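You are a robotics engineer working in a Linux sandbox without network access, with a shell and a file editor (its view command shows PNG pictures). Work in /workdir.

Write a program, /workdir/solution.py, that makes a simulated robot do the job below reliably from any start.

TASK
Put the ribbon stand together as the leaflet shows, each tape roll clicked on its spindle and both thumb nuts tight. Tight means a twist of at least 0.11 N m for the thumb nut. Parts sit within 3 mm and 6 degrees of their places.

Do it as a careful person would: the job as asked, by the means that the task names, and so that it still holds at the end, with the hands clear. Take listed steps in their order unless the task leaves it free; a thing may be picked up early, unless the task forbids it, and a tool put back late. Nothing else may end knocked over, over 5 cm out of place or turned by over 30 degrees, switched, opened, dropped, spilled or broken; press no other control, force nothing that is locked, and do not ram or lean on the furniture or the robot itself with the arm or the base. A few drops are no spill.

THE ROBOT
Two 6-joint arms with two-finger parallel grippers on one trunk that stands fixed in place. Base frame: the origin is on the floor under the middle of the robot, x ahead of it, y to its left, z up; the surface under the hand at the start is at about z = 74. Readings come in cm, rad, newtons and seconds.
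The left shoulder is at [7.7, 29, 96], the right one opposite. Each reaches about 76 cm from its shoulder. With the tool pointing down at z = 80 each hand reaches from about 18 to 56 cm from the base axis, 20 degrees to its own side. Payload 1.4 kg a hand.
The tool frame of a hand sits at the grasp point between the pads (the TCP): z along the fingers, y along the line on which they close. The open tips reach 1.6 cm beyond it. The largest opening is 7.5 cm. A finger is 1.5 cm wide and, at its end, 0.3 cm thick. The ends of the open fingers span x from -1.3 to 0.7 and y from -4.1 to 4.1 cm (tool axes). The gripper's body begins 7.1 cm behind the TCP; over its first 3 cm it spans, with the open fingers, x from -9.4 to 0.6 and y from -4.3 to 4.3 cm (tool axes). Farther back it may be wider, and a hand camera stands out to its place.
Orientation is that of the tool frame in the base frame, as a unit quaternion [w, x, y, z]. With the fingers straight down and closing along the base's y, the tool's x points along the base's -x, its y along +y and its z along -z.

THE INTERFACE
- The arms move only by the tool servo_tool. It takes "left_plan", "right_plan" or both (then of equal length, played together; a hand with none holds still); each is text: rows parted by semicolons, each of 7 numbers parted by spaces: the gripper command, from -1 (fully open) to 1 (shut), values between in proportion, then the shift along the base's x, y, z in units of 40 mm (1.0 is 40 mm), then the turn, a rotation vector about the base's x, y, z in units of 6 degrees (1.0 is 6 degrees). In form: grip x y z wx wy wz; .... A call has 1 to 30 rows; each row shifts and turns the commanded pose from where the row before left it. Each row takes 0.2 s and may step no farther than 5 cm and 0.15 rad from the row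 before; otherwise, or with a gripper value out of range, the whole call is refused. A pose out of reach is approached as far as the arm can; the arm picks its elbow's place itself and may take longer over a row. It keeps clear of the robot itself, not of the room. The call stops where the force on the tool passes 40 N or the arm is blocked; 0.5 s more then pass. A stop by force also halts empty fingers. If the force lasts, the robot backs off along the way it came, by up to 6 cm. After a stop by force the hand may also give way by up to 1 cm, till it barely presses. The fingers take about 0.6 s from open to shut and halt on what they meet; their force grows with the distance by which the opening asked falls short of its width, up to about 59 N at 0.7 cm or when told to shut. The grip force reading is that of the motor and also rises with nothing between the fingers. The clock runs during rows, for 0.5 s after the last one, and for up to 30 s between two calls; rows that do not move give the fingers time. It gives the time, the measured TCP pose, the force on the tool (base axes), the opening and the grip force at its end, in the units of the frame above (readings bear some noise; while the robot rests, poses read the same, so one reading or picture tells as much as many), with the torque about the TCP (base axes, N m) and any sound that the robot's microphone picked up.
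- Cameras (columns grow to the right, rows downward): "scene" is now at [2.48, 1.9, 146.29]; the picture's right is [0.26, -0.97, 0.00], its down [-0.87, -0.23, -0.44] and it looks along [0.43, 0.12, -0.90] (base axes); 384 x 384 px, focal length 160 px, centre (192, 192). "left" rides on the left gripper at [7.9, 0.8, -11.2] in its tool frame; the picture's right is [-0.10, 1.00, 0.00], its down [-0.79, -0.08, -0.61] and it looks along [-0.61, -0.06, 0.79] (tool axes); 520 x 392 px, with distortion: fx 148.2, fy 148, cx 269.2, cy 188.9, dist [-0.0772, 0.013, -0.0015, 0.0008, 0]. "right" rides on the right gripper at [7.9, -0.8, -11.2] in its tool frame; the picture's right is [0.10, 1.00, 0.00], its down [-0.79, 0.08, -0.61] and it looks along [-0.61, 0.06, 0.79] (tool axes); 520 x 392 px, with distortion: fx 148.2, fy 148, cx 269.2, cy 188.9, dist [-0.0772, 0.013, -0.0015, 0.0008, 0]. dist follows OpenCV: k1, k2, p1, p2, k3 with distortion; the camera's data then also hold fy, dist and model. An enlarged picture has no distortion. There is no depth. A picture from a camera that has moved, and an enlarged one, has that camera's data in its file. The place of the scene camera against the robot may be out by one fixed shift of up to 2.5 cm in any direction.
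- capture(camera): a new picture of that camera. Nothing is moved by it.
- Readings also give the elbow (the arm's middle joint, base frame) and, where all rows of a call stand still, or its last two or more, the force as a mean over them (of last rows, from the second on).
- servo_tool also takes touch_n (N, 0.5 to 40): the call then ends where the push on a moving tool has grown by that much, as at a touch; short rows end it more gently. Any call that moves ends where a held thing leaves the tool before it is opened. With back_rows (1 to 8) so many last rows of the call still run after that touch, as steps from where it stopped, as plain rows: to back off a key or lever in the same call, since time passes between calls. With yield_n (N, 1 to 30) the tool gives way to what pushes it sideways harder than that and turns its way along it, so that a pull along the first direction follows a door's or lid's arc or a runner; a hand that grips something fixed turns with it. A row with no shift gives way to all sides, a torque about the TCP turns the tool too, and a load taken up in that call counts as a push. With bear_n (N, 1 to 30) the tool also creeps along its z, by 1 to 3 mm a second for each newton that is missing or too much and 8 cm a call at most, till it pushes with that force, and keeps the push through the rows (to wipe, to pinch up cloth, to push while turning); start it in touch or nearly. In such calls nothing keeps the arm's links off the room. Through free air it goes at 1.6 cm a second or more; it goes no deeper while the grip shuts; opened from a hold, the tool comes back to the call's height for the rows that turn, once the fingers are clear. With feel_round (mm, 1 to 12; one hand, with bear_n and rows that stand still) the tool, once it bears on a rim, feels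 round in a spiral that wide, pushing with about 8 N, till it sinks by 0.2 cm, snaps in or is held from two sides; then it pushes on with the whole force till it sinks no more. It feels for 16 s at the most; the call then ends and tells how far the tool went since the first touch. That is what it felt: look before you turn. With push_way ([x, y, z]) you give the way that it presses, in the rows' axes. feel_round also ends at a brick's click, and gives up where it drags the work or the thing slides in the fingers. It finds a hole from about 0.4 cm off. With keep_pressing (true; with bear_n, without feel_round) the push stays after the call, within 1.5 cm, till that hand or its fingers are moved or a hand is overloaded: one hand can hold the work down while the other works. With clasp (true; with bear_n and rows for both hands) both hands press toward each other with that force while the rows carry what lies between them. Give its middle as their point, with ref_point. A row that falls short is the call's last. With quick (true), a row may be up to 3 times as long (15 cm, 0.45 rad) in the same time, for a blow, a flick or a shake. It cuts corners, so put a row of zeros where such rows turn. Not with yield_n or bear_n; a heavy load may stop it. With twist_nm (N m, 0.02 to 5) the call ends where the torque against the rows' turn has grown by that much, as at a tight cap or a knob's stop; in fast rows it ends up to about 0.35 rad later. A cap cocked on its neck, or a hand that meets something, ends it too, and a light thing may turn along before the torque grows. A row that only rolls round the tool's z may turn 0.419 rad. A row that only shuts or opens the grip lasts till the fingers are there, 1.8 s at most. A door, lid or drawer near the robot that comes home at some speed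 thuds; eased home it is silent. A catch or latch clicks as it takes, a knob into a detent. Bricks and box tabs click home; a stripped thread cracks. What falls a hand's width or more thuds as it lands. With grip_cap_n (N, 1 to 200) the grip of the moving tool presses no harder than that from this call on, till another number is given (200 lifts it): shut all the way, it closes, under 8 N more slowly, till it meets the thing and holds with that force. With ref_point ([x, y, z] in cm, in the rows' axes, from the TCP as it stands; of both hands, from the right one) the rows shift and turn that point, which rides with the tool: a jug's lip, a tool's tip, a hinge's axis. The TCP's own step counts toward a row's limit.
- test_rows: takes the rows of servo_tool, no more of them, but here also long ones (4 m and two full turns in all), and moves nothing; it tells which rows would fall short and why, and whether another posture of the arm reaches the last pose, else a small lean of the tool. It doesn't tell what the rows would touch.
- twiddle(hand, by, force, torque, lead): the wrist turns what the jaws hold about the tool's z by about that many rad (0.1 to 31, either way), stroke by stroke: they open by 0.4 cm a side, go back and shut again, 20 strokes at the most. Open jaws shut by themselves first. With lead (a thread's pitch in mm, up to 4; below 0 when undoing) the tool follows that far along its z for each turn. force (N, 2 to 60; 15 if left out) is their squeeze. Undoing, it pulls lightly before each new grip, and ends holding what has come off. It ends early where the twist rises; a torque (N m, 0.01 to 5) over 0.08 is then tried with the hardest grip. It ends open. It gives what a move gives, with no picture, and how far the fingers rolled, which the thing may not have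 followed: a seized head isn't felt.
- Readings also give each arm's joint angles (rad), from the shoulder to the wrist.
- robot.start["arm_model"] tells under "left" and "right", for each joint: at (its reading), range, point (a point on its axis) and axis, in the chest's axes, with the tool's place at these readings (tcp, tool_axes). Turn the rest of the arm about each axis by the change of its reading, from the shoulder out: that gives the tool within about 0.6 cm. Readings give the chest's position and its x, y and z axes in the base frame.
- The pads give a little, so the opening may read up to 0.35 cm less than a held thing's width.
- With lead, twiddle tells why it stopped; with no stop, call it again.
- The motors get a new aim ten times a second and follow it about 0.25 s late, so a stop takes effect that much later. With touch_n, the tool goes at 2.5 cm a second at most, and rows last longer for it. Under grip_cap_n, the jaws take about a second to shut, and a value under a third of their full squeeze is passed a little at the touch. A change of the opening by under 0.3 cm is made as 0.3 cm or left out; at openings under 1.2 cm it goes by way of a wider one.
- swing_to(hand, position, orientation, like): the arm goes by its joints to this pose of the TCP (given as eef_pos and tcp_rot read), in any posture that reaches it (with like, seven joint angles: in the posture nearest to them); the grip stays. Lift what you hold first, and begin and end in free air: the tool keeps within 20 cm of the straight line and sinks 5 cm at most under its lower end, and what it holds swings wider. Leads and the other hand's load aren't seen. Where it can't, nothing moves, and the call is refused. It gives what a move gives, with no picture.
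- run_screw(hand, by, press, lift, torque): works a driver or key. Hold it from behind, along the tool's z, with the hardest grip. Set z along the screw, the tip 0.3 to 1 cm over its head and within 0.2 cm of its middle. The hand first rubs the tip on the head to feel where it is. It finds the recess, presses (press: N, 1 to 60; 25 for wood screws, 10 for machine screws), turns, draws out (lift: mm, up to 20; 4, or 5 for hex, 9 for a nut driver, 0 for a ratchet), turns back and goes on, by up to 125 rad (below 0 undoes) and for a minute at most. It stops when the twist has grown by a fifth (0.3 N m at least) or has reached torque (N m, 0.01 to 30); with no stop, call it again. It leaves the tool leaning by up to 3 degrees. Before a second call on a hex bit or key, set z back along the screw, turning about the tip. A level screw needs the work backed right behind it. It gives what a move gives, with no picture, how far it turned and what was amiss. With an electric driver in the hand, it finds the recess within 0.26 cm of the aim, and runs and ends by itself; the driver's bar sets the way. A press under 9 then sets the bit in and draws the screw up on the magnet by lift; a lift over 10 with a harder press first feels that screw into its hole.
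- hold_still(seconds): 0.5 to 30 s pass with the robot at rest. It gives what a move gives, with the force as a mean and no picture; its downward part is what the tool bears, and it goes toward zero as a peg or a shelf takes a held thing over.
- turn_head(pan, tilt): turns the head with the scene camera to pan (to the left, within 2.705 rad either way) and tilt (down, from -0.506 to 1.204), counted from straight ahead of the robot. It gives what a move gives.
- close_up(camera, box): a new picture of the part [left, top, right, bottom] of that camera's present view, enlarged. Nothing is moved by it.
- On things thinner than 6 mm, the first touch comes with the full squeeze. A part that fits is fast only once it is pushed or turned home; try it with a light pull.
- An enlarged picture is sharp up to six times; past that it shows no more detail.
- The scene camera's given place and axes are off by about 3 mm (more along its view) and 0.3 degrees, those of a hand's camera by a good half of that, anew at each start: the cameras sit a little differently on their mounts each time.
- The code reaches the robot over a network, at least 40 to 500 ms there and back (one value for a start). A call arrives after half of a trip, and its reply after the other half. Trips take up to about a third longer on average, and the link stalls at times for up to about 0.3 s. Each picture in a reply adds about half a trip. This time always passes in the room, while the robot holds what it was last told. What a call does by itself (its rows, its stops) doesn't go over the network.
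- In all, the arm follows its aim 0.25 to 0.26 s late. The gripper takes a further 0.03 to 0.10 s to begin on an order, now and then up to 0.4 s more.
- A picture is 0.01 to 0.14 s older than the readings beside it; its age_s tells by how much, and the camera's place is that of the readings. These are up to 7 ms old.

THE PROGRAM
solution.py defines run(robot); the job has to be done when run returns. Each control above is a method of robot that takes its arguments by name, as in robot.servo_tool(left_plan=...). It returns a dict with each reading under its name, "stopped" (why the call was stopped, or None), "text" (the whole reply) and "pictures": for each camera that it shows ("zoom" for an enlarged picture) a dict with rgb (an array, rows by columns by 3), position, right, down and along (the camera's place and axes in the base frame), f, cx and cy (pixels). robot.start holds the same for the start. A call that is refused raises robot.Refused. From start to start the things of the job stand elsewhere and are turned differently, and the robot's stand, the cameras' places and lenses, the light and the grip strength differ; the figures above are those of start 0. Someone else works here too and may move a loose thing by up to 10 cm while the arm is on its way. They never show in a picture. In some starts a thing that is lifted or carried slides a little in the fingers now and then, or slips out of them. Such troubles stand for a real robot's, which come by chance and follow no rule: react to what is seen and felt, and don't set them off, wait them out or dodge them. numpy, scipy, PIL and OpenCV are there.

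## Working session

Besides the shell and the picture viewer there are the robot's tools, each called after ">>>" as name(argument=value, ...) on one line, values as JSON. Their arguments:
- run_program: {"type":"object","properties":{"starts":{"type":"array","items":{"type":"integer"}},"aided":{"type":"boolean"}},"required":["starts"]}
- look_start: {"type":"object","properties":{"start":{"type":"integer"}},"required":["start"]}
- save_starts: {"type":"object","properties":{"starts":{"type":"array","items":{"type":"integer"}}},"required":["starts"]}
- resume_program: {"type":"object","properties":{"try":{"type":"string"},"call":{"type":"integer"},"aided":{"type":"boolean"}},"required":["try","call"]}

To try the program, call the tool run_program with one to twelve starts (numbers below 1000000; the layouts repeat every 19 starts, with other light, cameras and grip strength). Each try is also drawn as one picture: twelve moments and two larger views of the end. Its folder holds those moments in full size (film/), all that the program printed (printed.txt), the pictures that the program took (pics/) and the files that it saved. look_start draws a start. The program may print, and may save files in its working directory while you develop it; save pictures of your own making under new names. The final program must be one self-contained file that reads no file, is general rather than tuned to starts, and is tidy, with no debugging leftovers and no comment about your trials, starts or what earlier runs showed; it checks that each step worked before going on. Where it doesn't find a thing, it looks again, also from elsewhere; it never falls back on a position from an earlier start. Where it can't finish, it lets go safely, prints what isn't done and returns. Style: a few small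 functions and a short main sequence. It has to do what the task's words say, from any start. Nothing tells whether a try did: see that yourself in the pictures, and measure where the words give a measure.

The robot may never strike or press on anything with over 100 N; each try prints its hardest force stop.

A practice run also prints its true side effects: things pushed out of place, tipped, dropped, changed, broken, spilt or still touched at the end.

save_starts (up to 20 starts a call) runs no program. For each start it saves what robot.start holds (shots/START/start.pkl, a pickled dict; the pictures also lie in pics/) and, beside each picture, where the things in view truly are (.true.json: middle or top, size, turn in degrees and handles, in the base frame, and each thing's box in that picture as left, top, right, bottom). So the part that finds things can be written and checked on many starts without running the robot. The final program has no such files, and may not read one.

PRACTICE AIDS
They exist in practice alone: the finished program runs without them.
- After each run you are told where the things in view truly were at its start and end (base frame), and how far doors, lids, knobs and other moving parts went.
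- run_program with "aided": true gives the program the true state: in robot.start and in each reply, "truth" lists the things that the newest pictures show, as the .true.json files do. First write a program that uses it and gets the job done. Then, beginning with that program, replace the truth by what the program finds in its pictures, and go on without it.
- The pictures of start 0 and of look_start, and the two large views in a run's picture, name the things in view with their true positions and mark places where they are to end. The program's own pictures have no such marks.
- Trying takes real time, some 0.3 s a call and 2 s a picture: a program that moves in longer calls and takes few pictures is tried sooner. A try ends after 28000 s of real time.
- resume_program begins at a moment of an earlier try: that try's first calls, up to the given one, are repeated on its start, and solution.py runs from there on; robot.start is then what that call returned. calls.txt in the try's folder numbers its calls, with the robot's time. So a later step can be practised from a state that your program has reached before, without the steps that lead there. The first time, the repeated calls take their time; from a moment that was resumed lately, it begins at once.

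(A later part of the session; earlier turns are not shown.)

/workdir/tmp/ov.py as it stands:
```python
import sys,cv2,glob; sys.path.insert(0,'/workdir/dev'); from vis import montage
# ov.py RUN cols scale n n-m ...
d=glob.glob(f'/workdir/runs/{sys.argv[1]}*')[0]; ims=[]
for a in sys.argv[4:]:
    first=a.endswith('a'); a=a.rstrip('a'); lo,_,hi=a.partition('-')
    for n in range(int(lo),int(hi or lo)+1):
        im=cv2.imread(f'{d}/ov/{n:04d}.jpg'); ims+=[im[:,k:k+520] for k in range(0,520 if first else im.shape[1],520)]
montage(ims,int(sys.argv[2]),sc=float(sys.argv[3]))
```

```bash
cd /workdir && cat dev/src/7_skills.py
```

```text
# ---------------------------------------------------------------- picking and placing

HAND_DOUBT = np.repeat((0.35, 0.5), 3)


def look_at(arm, part, pose, margin=2.0):
    return arm.look(part.middle(pose), max(part.size() + margin, 5.5))


def locate(views, part, pose, slack, others=()):
    """Measures a standing part in the hand's pictures."""
    for wider in (1, 3):
        spread = doubt(pose, (views[0].pose, HAND_DOUBT * slack), on_table(part, pose, 0.5 * wider * slack, 2 * wider * slack))
        measured, share = fit(views, part, pose, spread, others)
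        if share > 0.45:
            return measured
    part.lose()
    raise Failed(f"the {part.name} is not where it was")


def locate_with_host(views, part, pose, slack, others=()):
    """Measures a part by the whole that it rides on, and notes where that whole now stands."""
    whole = part.host or part
    measured = locate(views, whole, pose @ inv(part.pose) @ whole.pose, slack, others)
    whole.move_to(levelled(whole.pose, measured))
    return measured @ inv(whole.pose) @ part.pose


def sight(arm, part, pose, slack):
    """Measures a part by its own edges alone."""
    around = [(prism, pose @ inv(part.pose) @ place) for prism, place in part.host.solids(part.host.pose)
              if not np.allclose(place, part.pose)] if part.host else []
    return locate([look_at(arm, part, pose)], part, pose, slack, around)


def check_hold(arm):
    if not arm.holds():
        raise Failed(f"the {arm.load.name} slipped out")


def pick(cell, arm, part, grip):
    tool, arm.width = best_turn(cell, arm, part, part.pose, grip, 3) @ grip, handling(part).width
    grip, arm.opening = inv(part.pose) @ tool, opening_for(arm.width)
    aslant = -tool[:2, Y] * tool[Z, Y] / (1 - tool[Z, Y] ** 2)  # the way down keeps the part between the fingers
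    travel(cell, arm, shift(*(HOVER + 1) * np.r_[aslant, 1]) @ tool)
    views = [look_at(arm, part, part.pose, margin) for margin in ((2, 10) if part.host else (2,))]
    seen = locate_with_host(views, part, part.pose, 1)
    if norm(between(tool, seen @ grip)[:3]) > 3:
        raise Failed(f"the {part.name} has been moved")
    arm.lower(shift(*1.5 * np.r_[aslant, 1]) @ seen @ grip, 1.5, tolerance=0.5)
    seen = sight(arm, part, seen, 0.5)
    for height in (1.0, 0.5) if norm(aslant) > 0.2 else ():
        arm.lower(shift(*height * np.r_[aslant, 1]) @ seen @ grip, 0.5, tolerance=0.25)
    if arm.lower(seen @ grip, 0.9, tolerance=0.25) > 0.5:
        arm.barred += [arm.joints()] * 2
        raise Failed(f"the fingers don't get down to the {part.name}")
    hold = inv(arm.pose()) @ seen
    if abs(arm.grip(0) + 0.15 - arm.width) > 0.4:
        part.lose()
        raise Failed(f"the {part.name} is not between the fingers")
    arm.load, arm.hold = part, hold
    part.lose()


def side_views(cell, arm, whole, pose, point, others):
    """What the parked hand's camera sees of this point. The picture is aligned by a whole that stands at this pose."""
    view = cell.other(arm).look(point, 14)
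    view.blinds += [*arm.fingers(), (GRIPPER_BODY, arm.pose())]
    measured, share = fit([view], whole, pose, doubt(pose, (view.pose, 1.5 * HAND_DOUBT)), others)
    view.pose = pose @ inv(measured) @ view.pose
    view.blinds += whole.solids(pose)
    return [view] if share > 0.5 else []


def measure_hold(arm, views, slack):
    """Measures how the held part sits between the fingers, where it may have slid down. Tells whether it was seen."""
    check_hold(arm)
    pose, pads, fits = arm.pose() @ arm.hold, arm.pose() @ shift(z=1), [(0.45, None)]
    for slid in np.arange(0, max(moved(pose, arm.load.cloud())[:, Z].max() - pads[Z, 3] + 0.4, 0.1), 0.6):
        spreads = (0.4, 0.2, 0.4, 1.5, 8, 1.5) if slid else slack * np.array([0.25, 0.25, 0.25, 1.2, 3, 1.2])
        measured, share = fit(views, arm.load, shift(z=-slid) @ pose, doubt(shift(z=-slid) @ pose, (pads, spreads)))
        fits.append((share - 0.08 * (slid > 0), measured))
        if fits[-1][0] > 0.75:
            break
    measured = best(fits)[1]
    if measured is not None:
        arm.hold = inv(arm.pose()) @ measured
    return measured is not None


def let_go(arm, pose, host=None):
    part, arm.load = arm.load, None
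    arm.relax()
    arm.grip(opening_for(arm.width) - 0.4)
    part.move_to(pose)
    part.ride_on(host)
    part.found = True
    arm.rise(HOVER)


def put_down(cell, arm, spot):
    part = arm.load
    spot = best_turn(cell, arm, part, spot, inv(arm.hold), 3)
    arm.rise(3)
    travel(cell, arm, shift(z=3.5) @ spot @ inv(arm.hold))
    seen = measure_hold(arm, [look_at(arm, part, arm.pose() @ arm.hold)], 1)
    arm.lower(shift(z=0.4) @ spot @ inv(arm.hold), 1.2)
    left = arm.lower(shift(z=-0.8) @ spot @ inv(arm.hold), 0.5, push=0.7)
    check_hold(arm)
    if seen and left > 2:
        raise Failed(f"something is in the way of the {part.name}")
    let_go(arm, spot)


def aim(cell, arm, host, seat, host_pose, slack):
    """Measures the host and the held part in the same pictures, from both hands. Gives the host's pose."""
    check_hold(arm)
    part, held, whole = arm.load, arm.pose() @ arm.hold, host.host or host
    views = [look_at(arm, part, (held + host_pose @ seat) / 2, 1.5)]
    if slack == 1:
        views.append(arm.look(part.middle(host_pose @ seat), 14))
    seen = locate_with_host(views, host, host_pose, slack, part.solids(held))
    views[1:] = side_views(cell, arm, whole, seen @ inv(host.pose) @ whole.pose, held[:3, 3], part.solids(held))
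    if not measure_hold(arm, views, slack):
        raise Failed(f"the {part.name} can't be seen in the hand")
    return seen


def sink(arm, tool, place):
    """Lowers the held part until the tool has this pose, and feels round where it catches. Tells whether it got there."""
    free, leeway = arm.lead()[Z], min(place.leeway, place.entry - 0.5)
    arm.lower(shift(z=place.entry - 0.1) @ tool, 0.35, tolerance=0.1, push=0.8)
    for radii in ((0.45, 0.45, 0.6), (0.6, 0.8, 1.0), ()):
        left = arm.lower(shift(z=-0.8) @ tool, 0.8, push=1.2) - 0.8
        check_hold(arm)
        if left < leeway:
            return left > -0.5
        leeway = place.leeway
        for radius in radii:
            if arm.wiggle(tool, free - 0.6, radius) > 0.25:
                break
    return False


def insert(cell, arm, place):
    """Lowers the held part into its place. If it catches, aims anew, nearer or farther along the camera's line of sight."""
    host, entry = place.host, place.entry
    seat = inv(host.pose) @ best_turn(cell, arm, arm.load, host.pose @ place.pose, inv(arm.hold), entry + 1)
    arm.rise(3)
    travel(cell, arm, shift(z=entry + 2.5) @ host.pose @ seat @ inv(arm.hold))
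    for farther in (0, -0.15, 0.15, -0.35, 0.35):
        seen = aim(cell, arm, host, seat, host.pose, 1)
        arm.lower(shift(z=entry + 0.6) @ seen @ seat @ inv(arm.hold), 0.6)
        tool = aim(cell, arm, host, seat, seen, 0.4) @ seat @ inv(arm.hold)
        ahead = arm.camera()[:2, Z]
        if sink(arm, shift(*farther * ahead / norm(ahead)) @ tool, place):
            return seat
        arm.relax()
        arm.glide(arm.inverse(shift(z=entry + 2.5) @ tool), 0.3)
    raise Failed(f"the {arm.load.name} does not go in")


def offset(cell, arm, part):
    """How far a part is from its place on its host, as both hands' cameras see it."""
    host, views = part.host, [arm.look(part.middle(part.pose), radius) for radius in (max(part.size() + 1, 5.5), 14)]
    part.ride_on(None)
    spread = doubt(host.pose, (views[0].pose, HAND_DOUBT), on_table(host, host.pose, 0.3, 1))
    seen, _ = fit(views, host, host.pose, spread, part.solids(part.pose))
    pose = seen @ inv(host.pose) @ part.pose
    views[1:] = side_views(cell, arm, host, seen, part.middle(pose), part.solids(pose))
    measured, share = fit(views, part, pose, doubt(pose, (pose, np.repeat((0.35, 3.5), 3))), host.solids(seen))
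    part.ride_on(host)
    return norm((part.middle(measured) - part.middle(pose)) * (0.7, 0.7, 1)) if share > 0.35 else np.inf


def hold_out(cell, giver):
    """Holds the part upright in the air, where the other hand can take it in the usual way."""
    part, taker = giver.load, cell.other(giver)
    width, all_grips, turns, _ = handling(part)
    takes, balls = (turns[:, None] @ all_grips).reshape(-1, 4, 4), hand_balls(taker, opening_for(width))
    apart = cKDTree(hand_points(giver, inv(giver.hold), giver.width)).query(moved(takes, balls[:, :3]))[0]
    takes = takes[(apart - balls[:, 3]).min(1) > 0.8]
    x, y, z, yaw, lean = cell.random.uniform((30, -8, 88, 0, -15), (50, 8, 102, 360, 15), (5000, 5)).T
    poses = shift(x, y, z) @ turn(Z, yaw) @ turn(X, lean)
    tools = poses @ inv(giver.hold)
    ratings = np.sqrt(reach(giver, tools) * reach(giver, tools @ shift(z=-8))) * ((giver.mirror @ tools)[:, Y, Z] > 0.5)
    ratings *= room(giver, giver.inverse(tools), hand_balls(giver, WIDE_OPEN), cell.obstacles(part)) > 3
    ratings[ratings > 0] *= rate(taker, part, poses[ratings > 0, None] @ takes, HOVER + 1).max(1, initial=0)
    if ratings.max() == 0:
        raise Failed(f"the {part.name} can't be handed over")
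    giver.rise(3)
    travel(cell, giver, tools[ratings.argmax()])
    if not measure_hold(giver, [look_at(giver, part, giver.pose() @ giver.hold)], 2):
        raise Failed(f"the {part.name} can't be seen in the hand")
    part.pose, part.found = giver.pose() @ giver.hold, True


def raise_up(cell, part, rescue):
    """Takes a part in an unusual grip and holds it out. Gives the arm."""
    try:
        part.rescue = rescue
        giver, grip = best_grip(cell, part, [part.pose])
        pick(cell, giver, part, grip)
    finally:
        part.rescue = None
    hold_out(cell, giver)
    return giver


def withdraw(cell, giver):
    giver.load = None
    giver.grip(opening_for(giver.width))
    giver.glide(giver.inverse(giver.pose() @ shift(z=-8)), 0.4)
    park(cell, giver)


def bring(cell, part, place):
    """Takes the part to its place, by way of the table if the grip has to be changed. Gives the arm, which still holds it."""
    for _ in range(4):
        if not (part.host or part).found or not (place.host.host or place.host).found:
            raise Failed(f"the {part.name} or its place was not found")
        rescue = rescue_for(cell, part)
        giver = raise_up(cell, part, rescue) if rescue else None
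        arm, grip, spot = route(cell, part, place.host.pose @ place.pose, place.entry)
        pick(cell, arm, part, grip)
        if giver:
            withdraw(cell, giver)
        if spot is None:
            return arm, insert(cell, arm, place)
        put_down(cell, arm, spot)
    raise Failed(f"there is no way for the {part.name} to its place")


def fit_in(cell, part, place):
    arm, seat = bring(cell, part, place)
    let_go(arm, place.host.pose @ seat, place.host)
    if offset(cell, arm, part) > 0.38:
        part.lose()
        raise Failed(f"the {part.name} is not in its place")


def click_on(cell, roll, spindle):
    """Presses a tape roll on a spindle in the tray. From then on the two are one part, a reel."""
    snaps = cell.link.snaps
    arm, seat = bring(cell, roll, Place(spindle, shift(z=0.25), 2.05, 1.0))
    if cell.link.snaps == snaps and arm.pose()[Z, Z] > -0.96:  # a leaning hand would shove the tray away
        let_go(arm, spindle.pose @ seat, cell.tray)
        arm, grip = best_grip(cell, roll, [roll.pose])
        pick(cell, arm, roll, grip)
    start = arm.pose()
    while cell.link.snaps == snaps and arm.lead()[Z] > -10 and norm(between(start, arm.pose())[:2]) < 1.2:
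        if arm.nudge((0, 0, -0.7 - cell.variety, 0, 0, 0))["stopped"]:
            break
    log("pressed", arm.lead(), arm.reading("force"))  #DEV
    let_go(arm, spindle.pose @ seat, cell.tray)
    if cell.link.snaps == snaps:
        raise Failed(f"the {roll.name} did not click")
    roll.kind = "reel"
    spindle.ride_on(None)


# ---------------------------------------------------------------- the thumb nuts

SWEEP = 95
NUT_GRIP = HANDLING["nut"].grips[0]


def stroke_poses(arm, posts):
    """Poses of the tool from the start to the end of a clockwise stroke on a nut at each of these posts."""
    shoulder = (arm.mirror @ np.r_[LINKS[0][0], 1])[:2]
    outward = np.degrees(np.arctan2(*(posts[..., :2, 3] - shoulder).T[::-1]))
    return shift(*posts[..., :3, 3].T)[..., None, :, :] @ turn(Z, outward[..., None] + np.linspace(SWEEP, -SWEEP, 5)) @ NUT_GRIP


def stroke_ratings(cell, nuts):
    return np.array([reach(arm, shift(z=1) @ stroke_poses(arm, nuts)).min(-1) for arm in cell.arms])


def roll_tool(arm, angle, rows, **options):
    return arm.play([np.r_[0, 0, 0, arm.read_pose()[:3, Z] * angle / rows]] * rows, **options)


def tighten(cell, nut):
    """Runs the nut down stroke by stroke, and ends with a slow turn until the twist rises."""
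    arm = cell.arms[stroke_ratings(cell, nut.pose).argmax()]
    arm.opening, seen, snug = 4.4, nut.pose, False
    travel(cell, arm, shift(z=HOVER) @ stroke_poses(arm, seen)[0])
    seen = locate_with_host([look_at(arm, nut, seen, margin) for margin in (2, 10)], nut, seen, 1)
    arm.lower(stroke_poses(arm, seen)[0], 1.2, tolerance=0.3)
    for stroke in range(20):
        seen = sight(arm, nut, seen, 0.5) if stroke % 4 == 0 else seen
        start = stroke_poses(arm, seen)[0]
        arm.settle(start, 0.15)
        if abs(arm.grip(0) - 2.85) > 0.4:
            raise Failed(f"the {nut.name} is not between the fingers")
        if stroke == 0:
            arm.nudge((0, 0, -0.5, 0, 0, 0))
        reply = roll_tool(arm, 68, 24, twist_nm=0.3) if snug else roll_tool(arm, 2 * SWEEP, 9, twist_nm=0.1)
        arm.grip(4.4)
        if snug and reply["stopped"]:
            return arm.rise(HOVER)
        snug = bool(reply["stopped"])
        seen = shift(z=0 if snug else -0.05) @ seen
        roll_tool(arm, between(start, arm.pose())[5] % -360, 9)
    raise Failed(f"the {nut.name} does not get tight")


# ---------------------------------------------------------------- the base

def outline(part, pose):
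    return covered(moved(pose, CLOUDS[part.kind]))


def base_ratings(cell, poses, places):
    """For each pose of the base: how well the nuts can be turned there, and how many parts would need a second grip."""
    nuts = np.min([stroke_ratings(cell, poses @ places[nut].pose).max(0) for nut in cell.nuts], 0)
    regrips = np.zeros(len(poses))
    for part in (*cell.cheeks, cell.bar):
        direct = rate_grips(cell, part, part.pose[None], 3) * rate_grips(cell, part, poses[nuts > 0] @ places[part].pose, 3)
        regrips[nuts > 0] += 1.5 * (1 - direct.max((1, 2))) ** 3
    return nuts, regrips


def base_site(cell, places):
    """The pose for the base that lets the arms do the job with the least carrying, and the cells that it sweeps on its way."""
    base = cell.base
    x, y, yaw = np.mgrid[30:52:1.0, -12:26:1.5, -90:91:10].reshape(3, -1)
    poses = np.r_[base.pose[None], shift(x, y, TABLE) @ turn(Z, heading(base.pose) + yaw)]
    free = cell.table & ~grown(outline(cell.tray, cell.tray.pose), 2.0) & (GRID[..., X] > 24) | outline(base, base.pose)
    poses = poses[free[tuple(np.moveaxis(cells(moved(poses, thinned(CLOUDS["base"], 2))), -1, 0))].all(1)]
    nuts, costs = base_ratings(cell, poses, places)
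    steps = np.array([between(base.pose, pose) for pose in poses])
    carried = (rate_grips(cell, base, base.pose[None], 2) * rate_grips(cell, base, poses, 2)).max((1, 2))
    costs += np.where(nuts > 0.3, 2 * (1 - nuts), 100) + np.where(carried > 0.1, 1 - carried, 100) * steps.any(1) + \
        1.0 * (norm(steps, axis=1) > 0.01) + 0.03 * norm(steps[:, :2], axis=1) + 0.015 * abs(steps[:, 5])
    sites, post = [], shift(POSTS[0], ROW)
    for k in np.argsort(costs)[:300]:
        way = [shift(*(base.pose @ post + share * (poses[k] - base.pose) @ post)[:3, 3]) @
               turn(Z, heading(base.pose) + share * steps[k, 5]) @ inv(post) for share in np.linspace(0, 1, 5)]
        swept = np.any([outline(base, pose) for pose in way], 0)
        near = grown(swept, 1.2 if k else 0)
        blockers = [part for part in cell.on_table()[2:] if near[tuple(cells(moved(part.pose, CLOUDS[part.kind])).T)].any()]
        sites.append((costs[k] + len(blockers) + 100 * (swept & ~grown(free, 1.2)).any(), poses[k], swept, blockers))
    cell.note = min(site[0] for site in sites)  #DEV
    return min(sites, key=lambda site: site[0])[1:]


def carry_base(cell, site):
    """Lifts the base by its middle post, just clear of the table, and sets it down at the site."""
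    arm, grip = best_grip(cell, cell.base, [cell.base.pose, site])
    pick(cell, arm, cell.base, grip)
    tools = [arm.pose(), shift(z=(arm.pose() @ arm.hold - site)[Z, 3]) @ site @ inv(arm.hold)]
    whole = between(*tools)
    count = int(max(norm(whole[:2]) / 2.5, abs(whole[5]) / 7)) + 1
    for share in np.r_[0, 0, 0, np.linspace(0, 1, count + 1), 1]:
        arm.nudge(between(arm.pose(), shift(z=1.6) @ stepped(tools[0], share * whole)))
        check_hold(arm)
    for _ in range(20):
        if arm.lead()[Z] < 0.3:
            break
        arm.nudge(np.r_[0.4 * between(arm.pose(), tools[1])[:2] - 0.15 * arm.lead()[:2], -0.7, -0.15 * arm.lead()[3:]])
    log("base down", arm.lead(), arm.reading("force"), between(arm.pose(), tools[1]))  #DEV
    let_go(arm, site)


def site_base(cell, places):
    """Brings the base within reach of the arms, if it isn't."""
    for moves in range(12):
        site, swept, blockers = base_site(cell, places)
        if np.allclose(site, cell.base.pose):
            return
        for part in blockers:
            arm, grip, spot = route(cell, part, (site if places[part].host is cell.base else places[part].host.pose) @ places[part].pose,
                                    places[part].entry, grown(swept, 1.5))
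            pick(cell, arm, part, grip)
            put_down(cell, arm, spot)
        carry_base(cell, site)
        take_stock(cell)
        if base_ratings(cell, cell.base.pose[None], places)[0] > 0.3:
            return
    raise Failed("the base can't be brought within reach")
```

```bash
cd /workdir && python3 tmp/ov.py 057_start548 2 1 201 207 213; sh tmp/ev.sh 057 | grep -A30 548 | head -50
```

```text
## 057_start548
[0 g] T:body [38 g] RECOG nut 2 q [1.9 1.8 1.8 1.8] #11 [20.1 24.4 74.6] tilt 9 [766 nut 1] w w w [898 nut 2] 898 FAIL:no hand can get at the nut 2 RECOG nut 2 q [1.9 1.9 1.8 1.8] #196 [20.1 24.4 74.6] tilt 11 928 FAIL:the nut 2 is not where it was RECOG nut 2 q [1.9 1.7 1.7 1.6] #203 [20. 24.1 74.8] tilt 1 955 FAIL:the nut 2 is not where it was RECOG nut 2 q [1.9 1.9 1.8 1.8] #209 [20. 24.1 74.9] tilt 1 981 FAIL:the nut 2 is not where it was RECOG nut 2 q [1.9 1.9 1.9 1.8] #215 [19.9 24.2 74.9] tilt 1 w w w [1132 retire] END 1395.6
## 057_start549
[287 red] snap T:joint 4 at its end (1 i [813 nut 1] w w w [948 nut 2] w w w [1074 retire] END 1242.8
## 057_start550
[294 red] snap w [792 nut 1] w w w [932 nut 2] w w w [1064 retire] END 1184.5
## 057_start551
[121 cheek 2] w w [382 green] snap T:joint 4 at its end (1 i [773 nut 1] w w w [1025 retire] END 1232.8
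## 057_start552
[89 cheek 2] w w [326 green] snap T:joint 4 at its end (1 i [715 nut 1] w w w [853 nut 2] w w w [980 retire] END 1184.6
```

View /workdir/tmp/a.png

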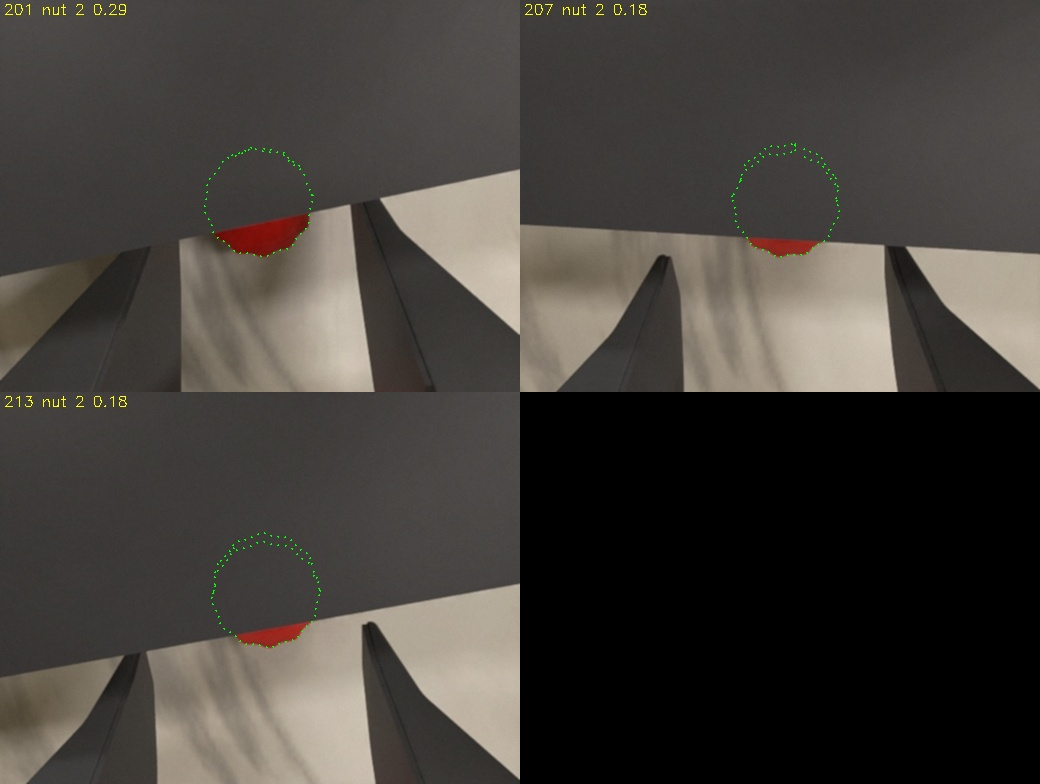

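```bash
cd /workdir && cat dev/src/1_geometry.py; cat dev/src/3_robot.py
```

```text
"""Puts the ribbon stand together as its leaflet shows. Lengths are in cm, angles in degrees, poses are 4 x 4."""
from collections import namedtuple
from functools import reduce

import cv2
import numpy as np
from numpy.linalg import inv, norm
from scipy.optimize import least_squares
from scipy.spatial import cKDTree
from scipy.spatial.transform import Rotation

X, Y, Z = 0, 1, 2
TABLE = 74.0


class Failed(Exception):
    """A step did not work."""


def ranked(entries):
    """Entries that begin with a score, from the highest."""
    return sorted(entries, key=lambda entry: -entry[0])


def best(entries):
    return ranked(entries)[0]


# ---------------------------------------------------------------- poses

def shift(x=0.0, y=0.0, z=0.0):
    pose = np.zeros(np.broadcast(x, y, z).shape + (4, 4)) + np.eye(4)
    pose[..., 0, 3], pose[..., 1, 3], pose[..., 2, 3] = x, y, z
    return pose


def turn(axis, angle):
    pose, angle, i, j = shift(np.zeros(np.shape(angle))), np.radians(angle), (axis + 1) % 3, (axis + 2) % 3
    pose[..., i, i] = pose[..., j, j] = np.cos(angle)
    pose[..., j, i], pose[..., i, j] = np.sin(angle), -np.sin(angle)
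    return pose


def screw(step):
    """The pose for a shift and a rotation vector."""
    pose = shift(*step[:3])
    pose[:3, :3] = Rotation.from_rotvec(step[3:], degrees=True).as_matrix()
    return pose


def between(a, b):
    """The shift and the rotation vector that lead from pose a to pose b."""
    return np.r_[(b - a)[:3, 3], Rotation.from_matrix(b[:3, :3] @ a[:3, :3].T).as_rotvec(degrees=True)]


def stepped(pose, step):
    """The pose after a shift and a turn about its own origin."""
    return shift(*pose[:3, 3]) @ screw(step) @ shift(*-pose[:3, 3]) @ pose


def moved(pose, points):
    return points @ np.swapaxes(pose[..., :3, :3], -1, -2) + pose[..., None, :3, 3]


def thinned(points, spacing):
    return points[np.unique(points // spacing, axis=0, return_index=True)[1]]


def levelled(pose, measured):
    """The pose, only shifted sideways and turned about the upright to match a measured one."""
    return stepped(pose, between(pose, measured) * (1, 1, 0, 0, 0, 1))


def heading(pose):
    return np.degrees(np.arctan2(pose[..., 1, 0], pose[..., 0, 0]))


def pointing_down(pitch=0.0):
    """A tool whose fingers point down and, by the pitch, toward +x. Its camera is on the -x side."""
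    return turn(Y, 180 - np.asarray(pitch))


# ---------------------------------------------------------------- shapes

class Prism:
    """A counterclockwise outline drawn out along z. With no height it is a mere line on an upward face."""

    def __init__(self, outline, low, high, frame=np.eye(4)):
        self.outline, self.low, self.high, self.frame = np.array(outline, float), low, high, frame
        corners = np.c_[self.outline, np.zeros(len(outline))]
        sides = np.roll(corners, -1, 0) - corners
        up = np.array([0, 0, 1.0])
        normals = np.cross(sides, up) / norm(sides, axis=1)[:, None]
        edges = []
        for corner, side, normal, before in zip(corners, sides, normals, np.roll(normals, 1, 0)):
            lines = [(corner + high * up, side, up, normal if high > low else up)]
            if high > low:
                lines += [(corner + low * up, side, -up, normal), (corner + low * up, (high - low) * up, before, normal)]
            for start, way, one, other in lines:
                count = int(norm(way) / 0.25) + 1
                edges += [(start + way * (k + 0.5) / count, way / norm(way), one, other) for k in range(count)]
        self.edges = moved_edges(frame, np.array(edges))

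    def cloud(self):
        points, middle = self.edges[:, 0], self.edges[:, 0].mean(0)
        inward = (middle - points) @ self.frame[:3, :2] @ self.frame[:3, :2].T
        return np.vstack([points + share * inward for share in np.arange(0, 1, 0.2)])

    def hides(self, eye, points):
        """Which of the points this prism hides from the eye."""
        eye, points = moved(inv(self.frame), eye[None]), moved(inv(self.frame), points)
        rays = points - eye
        ends = np.clip(np.sort((np.array([self.low, self.high]) - eye[0, 2]) / (rays[:, 2:] + 1e-9)), 0, 1)
        corner = self.outline - eye[0, :2]
        side = np.roll(corner, -1, 0) - corner
        across = rays[:, :1] * side[:, 1] - rays[:, 1:2] * side[:, 0] + 1e-12
        on_ray = (corner[:, 0] * side[:, 1] - corner[:, 1] * side[:, 0]) / across
        on_side = (corner[:, 0] * rays[:, 1:2] - corner[:, 1] * rays[:, :1]) / across
        beyond = (on_side >= 0) & (on_side < 1) & (on_ray > ends[:, :1])
        return (ends[:, 0] < ends[:, 1]) & ((beyond.sum(1) % 2 == 1) | (beyond & (on_ray < ends[:, 1:])).any(1))


def moved_edges(pose, edges):
    """An edge sample holds a point, the edge's direction and the normals of the two faces that meet there."""
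    edges = edges @ pose[:3, :3].T
    edges[:, 0] += pose[:3, 3]
    return edges


def circle(radius, count=48):
    angles = np.linspace(0, 2 * np.pi, count, endpoint=False)
    return np.c_[np.cos(angles), np.sin(angles)] * np.reshape(radius, (-1, 1))


def rectangle(x, y):
    return np.array([(x, y), (-x, y), (-x, -y), (x, -y)])


def rounded(x, y, radius):
    arc = circle(radius, 24)
    return np.vstack([np.roll(arc, -6 * k, 0)[:7] + corner for k, corner in enumerate(rectangle(x - radius, y - radius))])


def rings(height, *radii, frame=np.eye(4)):
    return [Prism(circle(radius), height, height, frame) for radius in radii]


def spindle_shape(z):
    return [Prism(circle(r), z + low, z + high) for r, low, high in
            ((0.275, -0.5, 0), (1.6, 0, 0.25), (1.25, 0.25, 2.2), (0.275, 2.3, 2.8))]


UPRIGHT = turn(X, 90)
SLOTS, POSTS, ROW = (-11.2, -7.6, -4.0), (1.8, 9.3), 0.5
PLATE, POST_TOP, TRAY_TOP = 2.2, 8.6, 1.8
CHEEK = [(-3, -1.2), (3, -1.2), (3, 0), (4.7, 0), (4.3, 3.2), (2.7, 5.1), (1.85, 5.1), (1.65, 4.9), (1.65, 3.65), (0.95, 3.65),
         (0.95, 4.9), (0.75, 5.1), (-0.15, 5.1), (-2.3, 2.7), (-4.2, 2.7), (-4.6, 4.3), (-5.0, 4.3), (-5.2, 4.1), (-5.2, 3.3),
         (-6.0, 3.3), (-6.0, 4.1), (-6.2, 4.3), (-6.5, 4.3), (-6.5, 0), (-3, 0)]
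BAR_NOTCH = [(-0.78, 0), (-0.58, 0.2), (-0.58, 1.05), (0.58, 1.05), (0.58, 0.2), (0.78, 0)]
BAR = [(-4.9, 0), *((x + u, v) for x in (-3.6, 0, 3.6) for u, v in BAR_NOTCH), (4.9, 0), (4.9, 2.6), (-4.9, 2.6)]
ROLL = [Prism(circle(2.9), 0, 1.9), *rings(1.9, 1.47), *rings(0, 1.47, frame=turn(X, 180))]
SHAPES = {
    "base": [Prism(rounded(13.46, 6.46, 1.2), 0.2, PLATE),
             *(Prism(rectangle(0.67, 3.17) + (x, ROW), PLATE, PLATE) for x in SLOTS),
             *(Prism(circle(r) + (x, ROW), low, high) for x in POSTS for r, low, high in ((0.5, PLATE, 7.3), (0.3, 7.4, POST_TOP)))],
    "tray": [Prism(rounded(7.8, 14.8, 1.0), 0, TRAY_TOP)],
    "cheek": [Prism(CHEEK, -0.5, 0.5, UPRIGHT)],
    "bar": [Prism(BAR, -0.293, 0.293, UPRIGHT), Prism(rectangle(4.9, 0.32), 2.6, 3)],
    "spindle": spindle_shape(0),
    "roll": ROLL,
    "reel": ROLL + spindle_shape(-0.25),
    "spool": [Prism(circle(2.9), 0, 0.12), Prism(circle(2.76), 0.12, 2.08), Prism(circle(2.9), 2.08, 2.2),
              *rings(2.2, 1.71), *rings(2.05, 0.57)],
    "ring": [Prism(circle(2.0), 0, 0.8), *rings(0.8, 0.62), *rings(0, 0.62, frame=turn(X, 180))],
    "nut": [Prism(circle(np.tile([1.52, 1.45, 1.42, 1.45], 12)), 0.42, 1.6), Prism(circle(1.16), 0, 0.42),
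            *rings(0, 0.36, frame=turn(X, 180))],
}
ROBOT_PLATE = Prism(rectangle(6, 60) + (10, 0), 79.3, 85.3)
CLOUDS = {kind: thinned(np.vstack([prism.cloud() for prism in prisms]), 0.35) for kind, prisms in SHAPES.items()}


class Part:
    """A thing of the job. The parts that ride on it move with it."""

    def __init__(self, name, kind, colour):
        self.name, self.kind, self.colour = name, kind, colour
        self.pose, self.found, self.host, self.riders, self.rescue = np.eye(4), False, None, [], None

    def move_to(self, pose):
        for rider in self.riders:
            rider.move_to(pose @ inv(self.pose) @ rider.pose)
        self.pose = pose

    def ride_on(self, host):
        if self.host:
            self.host.riders.remove(self)
        if host:
            host.riders.append(self)
        self.host = host

    def lose(self):
        self.ride_on(None)
        self.found = False

    def middle(self, pose):
        return moved(pose, CLOUDS[self.kind]).mean(0)

    def resting(self, attitude):
        """Its pose when it rests in this attitude on the origin."""
        return shift(*-self.middle(attitude)[:2], -moved(attitude, CLOUDS[self.kind])[:, Z].min()) @ attitude

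    def size(self):
        return norm(CLOUDS[self.kind] - CLOUDS[self.kind].mean(0), axis=1).max()

    def edges(self):
        """Its own and its riders' edge samples, in its own frame."""
        return np.vstack([prism.edges for prism in SHAPES[self.kind]] +
                         [moved_edges(inv(self.pose) @ rider.pose, rider.edges()) for rider in self.riders])

    def cloud(self):
        """Points all over it and its riders, in its own frame."""
        return np.vstack([CLOUDS[self.kind]] + [moved(inv(self.pose) @ rider.pose, rider.cloud()) for rider in self.riders])

    def solids(self, pose):
        """Its own and its riders' solid prisms with their poses, if it stood at this pose."""
        return [(prism, pose) for prism in SHAPES[self.kind] if prism.high > prism.low] + \
               [solid for rider in self.riders for solid in rider.solids(pose @ inv(self.pose) @ rider.pose)]


# ---------------------------------------------------------------- the robot

LINKS = (((6, -30, 96), Z), ((2, 0, 0), Y), ((0, 0, 26.4), Y), ((-6, 0, 24.5), Y), ((0, 0, 7.4), X), ((0, 0, 0), Y))
TOOL = shift(4.4, 16.63, 0) @ turn(X, -90)
LIMITS = np.array([(-147, -87, 25, -88, 2, -118), (171, 118, 174, 88, 177, 118)])
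FINGER = Prism([(0.75, 1.65), (-0.5, 1.65), (-8.4, -7), (0.75, -7)], -0.6, 0.6, UPRIGHT)
GRIPPER_BODY = Prism(rectangle(5, 4.3) - (4.4, 0), -20, -7)
ELBOW, WIDE_OPEN = 2, 7.5
SLACK = np.array([1.0, 1.0, 20, 2.5, 2.5, 2.5])
AT_EASE = np.repeat((-0.3, -0.75), 3), (0.3, 0.3, 6, 0.75, 0.75, 0.75)


class Link:
    """The line to the robot, with its latest readings."""

    def __init__(self, robot):
        self.robot, self.readings, self.snaps = robot, dict(robot.start), 0

    def call(self, name, **arguments):
        reply = getattr(self.robot, name)(**arguments)
        self.readings.update(reply)
        self.snaps += "snap" in str(reply.get("heard"))
        return reply

    def zoom(self, camera, eye, point, radius):
        """An enlarged picture of the ball round a point, from a camera that stands at the pose eye."""
        lens, local = self.robot.start["pictures"][camera], inv(eye) @ np.r_[point, 1]
        scale, size = lens["f"] / max(local[2], 1), np.array(lens["rgb"].shape[1::-1])
        half = np.clip(scale * radius, 32, size.min() / 2) * size / size.min()
        bent = np.polyval([*lens.get("dist", (0, 0))[1::-1], 1], min(norm(scale * local[:2] / lens["f"]), 2) ** 2)
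        middle = np.clip((lens["cx"], lens["cy"]) + scale * bent * local[:2], half, size - half)
        box = [int(value) for value in (*(middle - half), *(middle + half))]
        return self.call("close_up", camera=camera, box=box)["pictures"]["zoom"]


class Arm:
    """One arm. Its poses are true ones: the readings, corrected by the measured joint offsets and camera mount."""

    def __init__(self, link, side):
        self.link, self.side, self.opening = link, side, WIDE_OPEN
        self.mirror = np.diag([1, -1 if side == "left" else 1, 1, 1])
        self.offsets, self.mount, self.load, self.hold, self.width = np.zeros(6), np.eye(4), None, np.eye(4), 0.0
        self.command, self.barred = self.read_pose(), []
        self.eye = inv(self.command) @ camera_pose(link.robot.start["pictures"][side])

    def reading(self, name):
        return np.array(self.link.readings[f"{self.side}_{name}"], float)

    def read_joints(self):
        return np.degrees(np.delete(self.reading("joint angles"), 2))

    def read_pose(self):
        pose = shift(*self.reading("eef_pos"))
        pose[:3, :3] = Rotation.from_quat(np.roll(self.reading("tcp_rot"), -1)).as_matrix()
        return pose

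    def joints(self):
        return self.read_joints() + self.offsets

    def correction(self, read_joints):
        return self.forward(read_joints + self.offsets) @ inv(self.forward(read_joints))

    def pose(self):
        return self.correction(self.read_joints()) @ self.read_pose()

    def lead(self):
        """How far the commanded pose is ahead of the tool. The arm is soft and pushes in proportion."""
        return between(self.read_pose(), self.command)

    def forward(self, joints, links=6, end=TOOL):
        pose = np.eye(4)
        for k, (place, axis) in enumerate(LINKS[:links]):
            pose = pose @ shift(*place) @ turn(axis, joints[..., k])
        return self.mirror @ pose @ end @ self.mirror

    def inverse(self, pose):
        """The joint angles for this pose of the tool. Beyond its reach the arm points that way, nearly straight."""
        wrist = shift(-6, 30, -96) @ self.mirror @ pose @ self.mirror @ inv(TOOL)
        pan = np.arctan2(wrist[..., 1, 3], wrist[..., 0, 3])
        wrist = turn(Z, -np.degrees(pan)) @ wrist
        slope = np.arctan2(wrist[..., 0, 1], wrist[..., 2, 1]) % (2 * np.pi)
        out, up = wrist[..., 0, 3] - 2 - 7.4 * np.sin(slope), wrist[..., 2, 3] - 7.4 * np.cos(slope)
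        upper, fore = 26.4, np.hypot(6, 24.5)
        bend = np.arccos(np.clip((out ** 2 + up ** 2 - upper ** 2 - fore ** 2) / (2 * upper * fore), -1, 0.983))
        shoulder = np.arctan2(out, up) - np.arctan2(fore * np.sin(bend), upper + fore * np.cos(bend))
        elbow = bend + np.arctan2(6, 24.5)
        swing, roll = np.arccos(np.clip(wrist[..., 1, 1], -1, 1)), np.arctan2(wrist[..., 1, 0], -wrist[..., 1, 2])
        return np.degrees(np.stack([pan, shoulder, elbow, slope - shoulder - elbow, swing, roll], -1))

    def camera(self):
        return self.pose() @ self.eye @ self.mount

    def fingers(self):
        return [(FINGER, self.pose() @ shift(y=side * (self.reading("grip_width") / 2 + 0.55))) for side in (-1, 1)]

    def look(self, point, radius):
        picture = self.link.zoom(self.side, self.camera(), point, radius)
        return View(picture, self.correction(self.read_joints()) @ camera_pose(picture) @ self.mount, self.fingers())

    def play(self, steps, **options):
        """Plays steps of shift and rotation vector. Gives the last reply."""
        grip = 1 - 2 * self.opening / WIDE_OPEN
        rows = [" ".join(f"{value:.5f}" for value in (grip, *step[:3] / 4, *step[3:] / 6)) for step in steps]
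        for first in range(0, len(rows), 30):
            reply = self.link.call("servo_tool", **{f"{self.side}_plan": ";".join(rows[first:first + 30])}, **options)
            cut_short = reply["stopped"] or "out of reach" in reply["text"]
            self.command = self.read_pose() if cut_short else reduce(stepped, steps[first:first + 30], self.command)
            if "robot's body" in reply["text"]:
                self.barred.append(self.joints())
            if reply["stopped"]:
                break
        if self.read_joints()[ELBOW] < 55:
            self.come_to_rest()
        return reply

    def come_to_rest(self):
        for _ in range(4):
            joints = self.read_joints()
            self.link.call("hold_still", seconds=0.5)
            if abs(self.read_joints() - joints).max() < 0.3:
                break

    def glide(self, joints, pace=1.0):
        """Goes through free air to these joint angles. A stretched arm is hard to control, so the elbow stays bent."""
        joints = joints + max(42 - joints[ELBOW], 0) * np.array([0, -0.5, 1, -0.5, 0, 0])
        start, end = self.read_joints(), np.clip(joints - self.offsets, *LIMITS)
        for count in range(1 + int(abs(end - start)[ELBOW] / 7), 200):
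            shares = np.linspace(0, 1, count + 1)[:, None]
            poses = self.forward(start + (end - start) * (shares - 0.07 * np.sin(2 * np.pi * shares)))
            steps = np.array([between(a, b) for a, b in zip(poses, poses[1:])])
            if (norm(steps.reshape(-1, 2, 3), axis=2) < np.array([4.5, 8.4]) * pace).all():
                break
        if self.play(steps)["stopped"]:
            raise Failed(f"the {self.side} arm was stopped on its way")
        self.command = self.read_pose()

    def rise(self, height, pace=0.4):
        self.glide(self.inverse(shift(z=height) @ self.pose()), pace)

    def nudge(self, step, **options):
        """Moves by a short shift and rotation vector. Gives the reply."""
        step = (np.reshape(step, (2, 3)) @ self.correction(self.read_joints())[:3, :3]).ravel()
        count = int(max(norm(step[:3]) / 1.5, norm(step[3:]) / 4)) + 1
        return self.play([step / count] * count, **options)

    def steer(self, error):
        """A step that works off this error against the joints' friction, but never pushes hard sideways."""
        lead = self.lead()
        return np.clip(lead + 0.75 * error + 0.05 * np.sign(error) * (abs(error) > 0.07), -SLACK, SLACK) - lead

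    def relax(self):
        """Stops pushing on what the tool touches."""
        excess = self.lead() - np.clip(self.lead(), *AT_EASE)
        if norm(excess) > 0.15:
            self.nudge(-excess)

    def settle(self, goal, tolerance):
        """Brings the tool to a nearby pose in free air."""
        for _ in range(6):
            error = between(self.pose(), goal)
            if norm(error / (1, 1, 3, 8, 8, 8)) < tolerance:
                break
            self.nudge(self.steer(error))

    def lower(self, goal, stride, tolerance=np.inf, push=1.5):
        """Goes down to the goal, or till the tool trails its command by push. Gives the height left above the goal."""
        free, waits = max(self.lead()[Z], 0), 0
        for _ in range(24):
            error, behind = between(self.pose(), goal), free - self.lead()[Z]
            if error[Z] > -0.1 or behind > push:
                break
            waits = waits + 1 if waits < 3 and norm(error[:2]) > tolerance else 0
            step = self.steer(error)
            step[Z] = -0.02 if waits else max(error[Z] - 0.5 * max(behind - 0.5, 0), -stride)
            reply = self.nudge(step)
            if reply["stopped"] or reply.get("heard") or "would meet" in reply["text"]:
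                return -error[Z]
        if behind > 0.8:
            self.relax()
        return -error[Z]

    def wiggle(self, goal, lead, radius):
        """Presses down with this lead and feels round the goal in a spiral. Gives how far the tool sank."""
        start, centre, angles = self.pose(), self.steer(between(self.pose(), goal)), np.linspace(0, 4 * np.pi, 14)
        centre[Z] = lead - self.lead()[Z]
        radii = radius * np.minimum(1, (4 * np.pi - angles) / 7)
        path = centre + np.c_[radii * np.cos(angles), radii * np.sin(angles), np.zeros((14, 4))]
        self.play(np.diff(path, axis=0, prepend=0))
        return (start - self.pose())[Z, 3]

    def holds(self):
        return abs(self.reading("grip_width") - self.width) < 0.5 * self.width

    def grip(self, opening, **options):
        """Moves the fingers. Gives the width they stop at."""
        self.opening = min(opening, WIDE_OPEN)
        self.play(np.zeros((1, 6)), **options)
        return float(self.reading("grip_width"))
```

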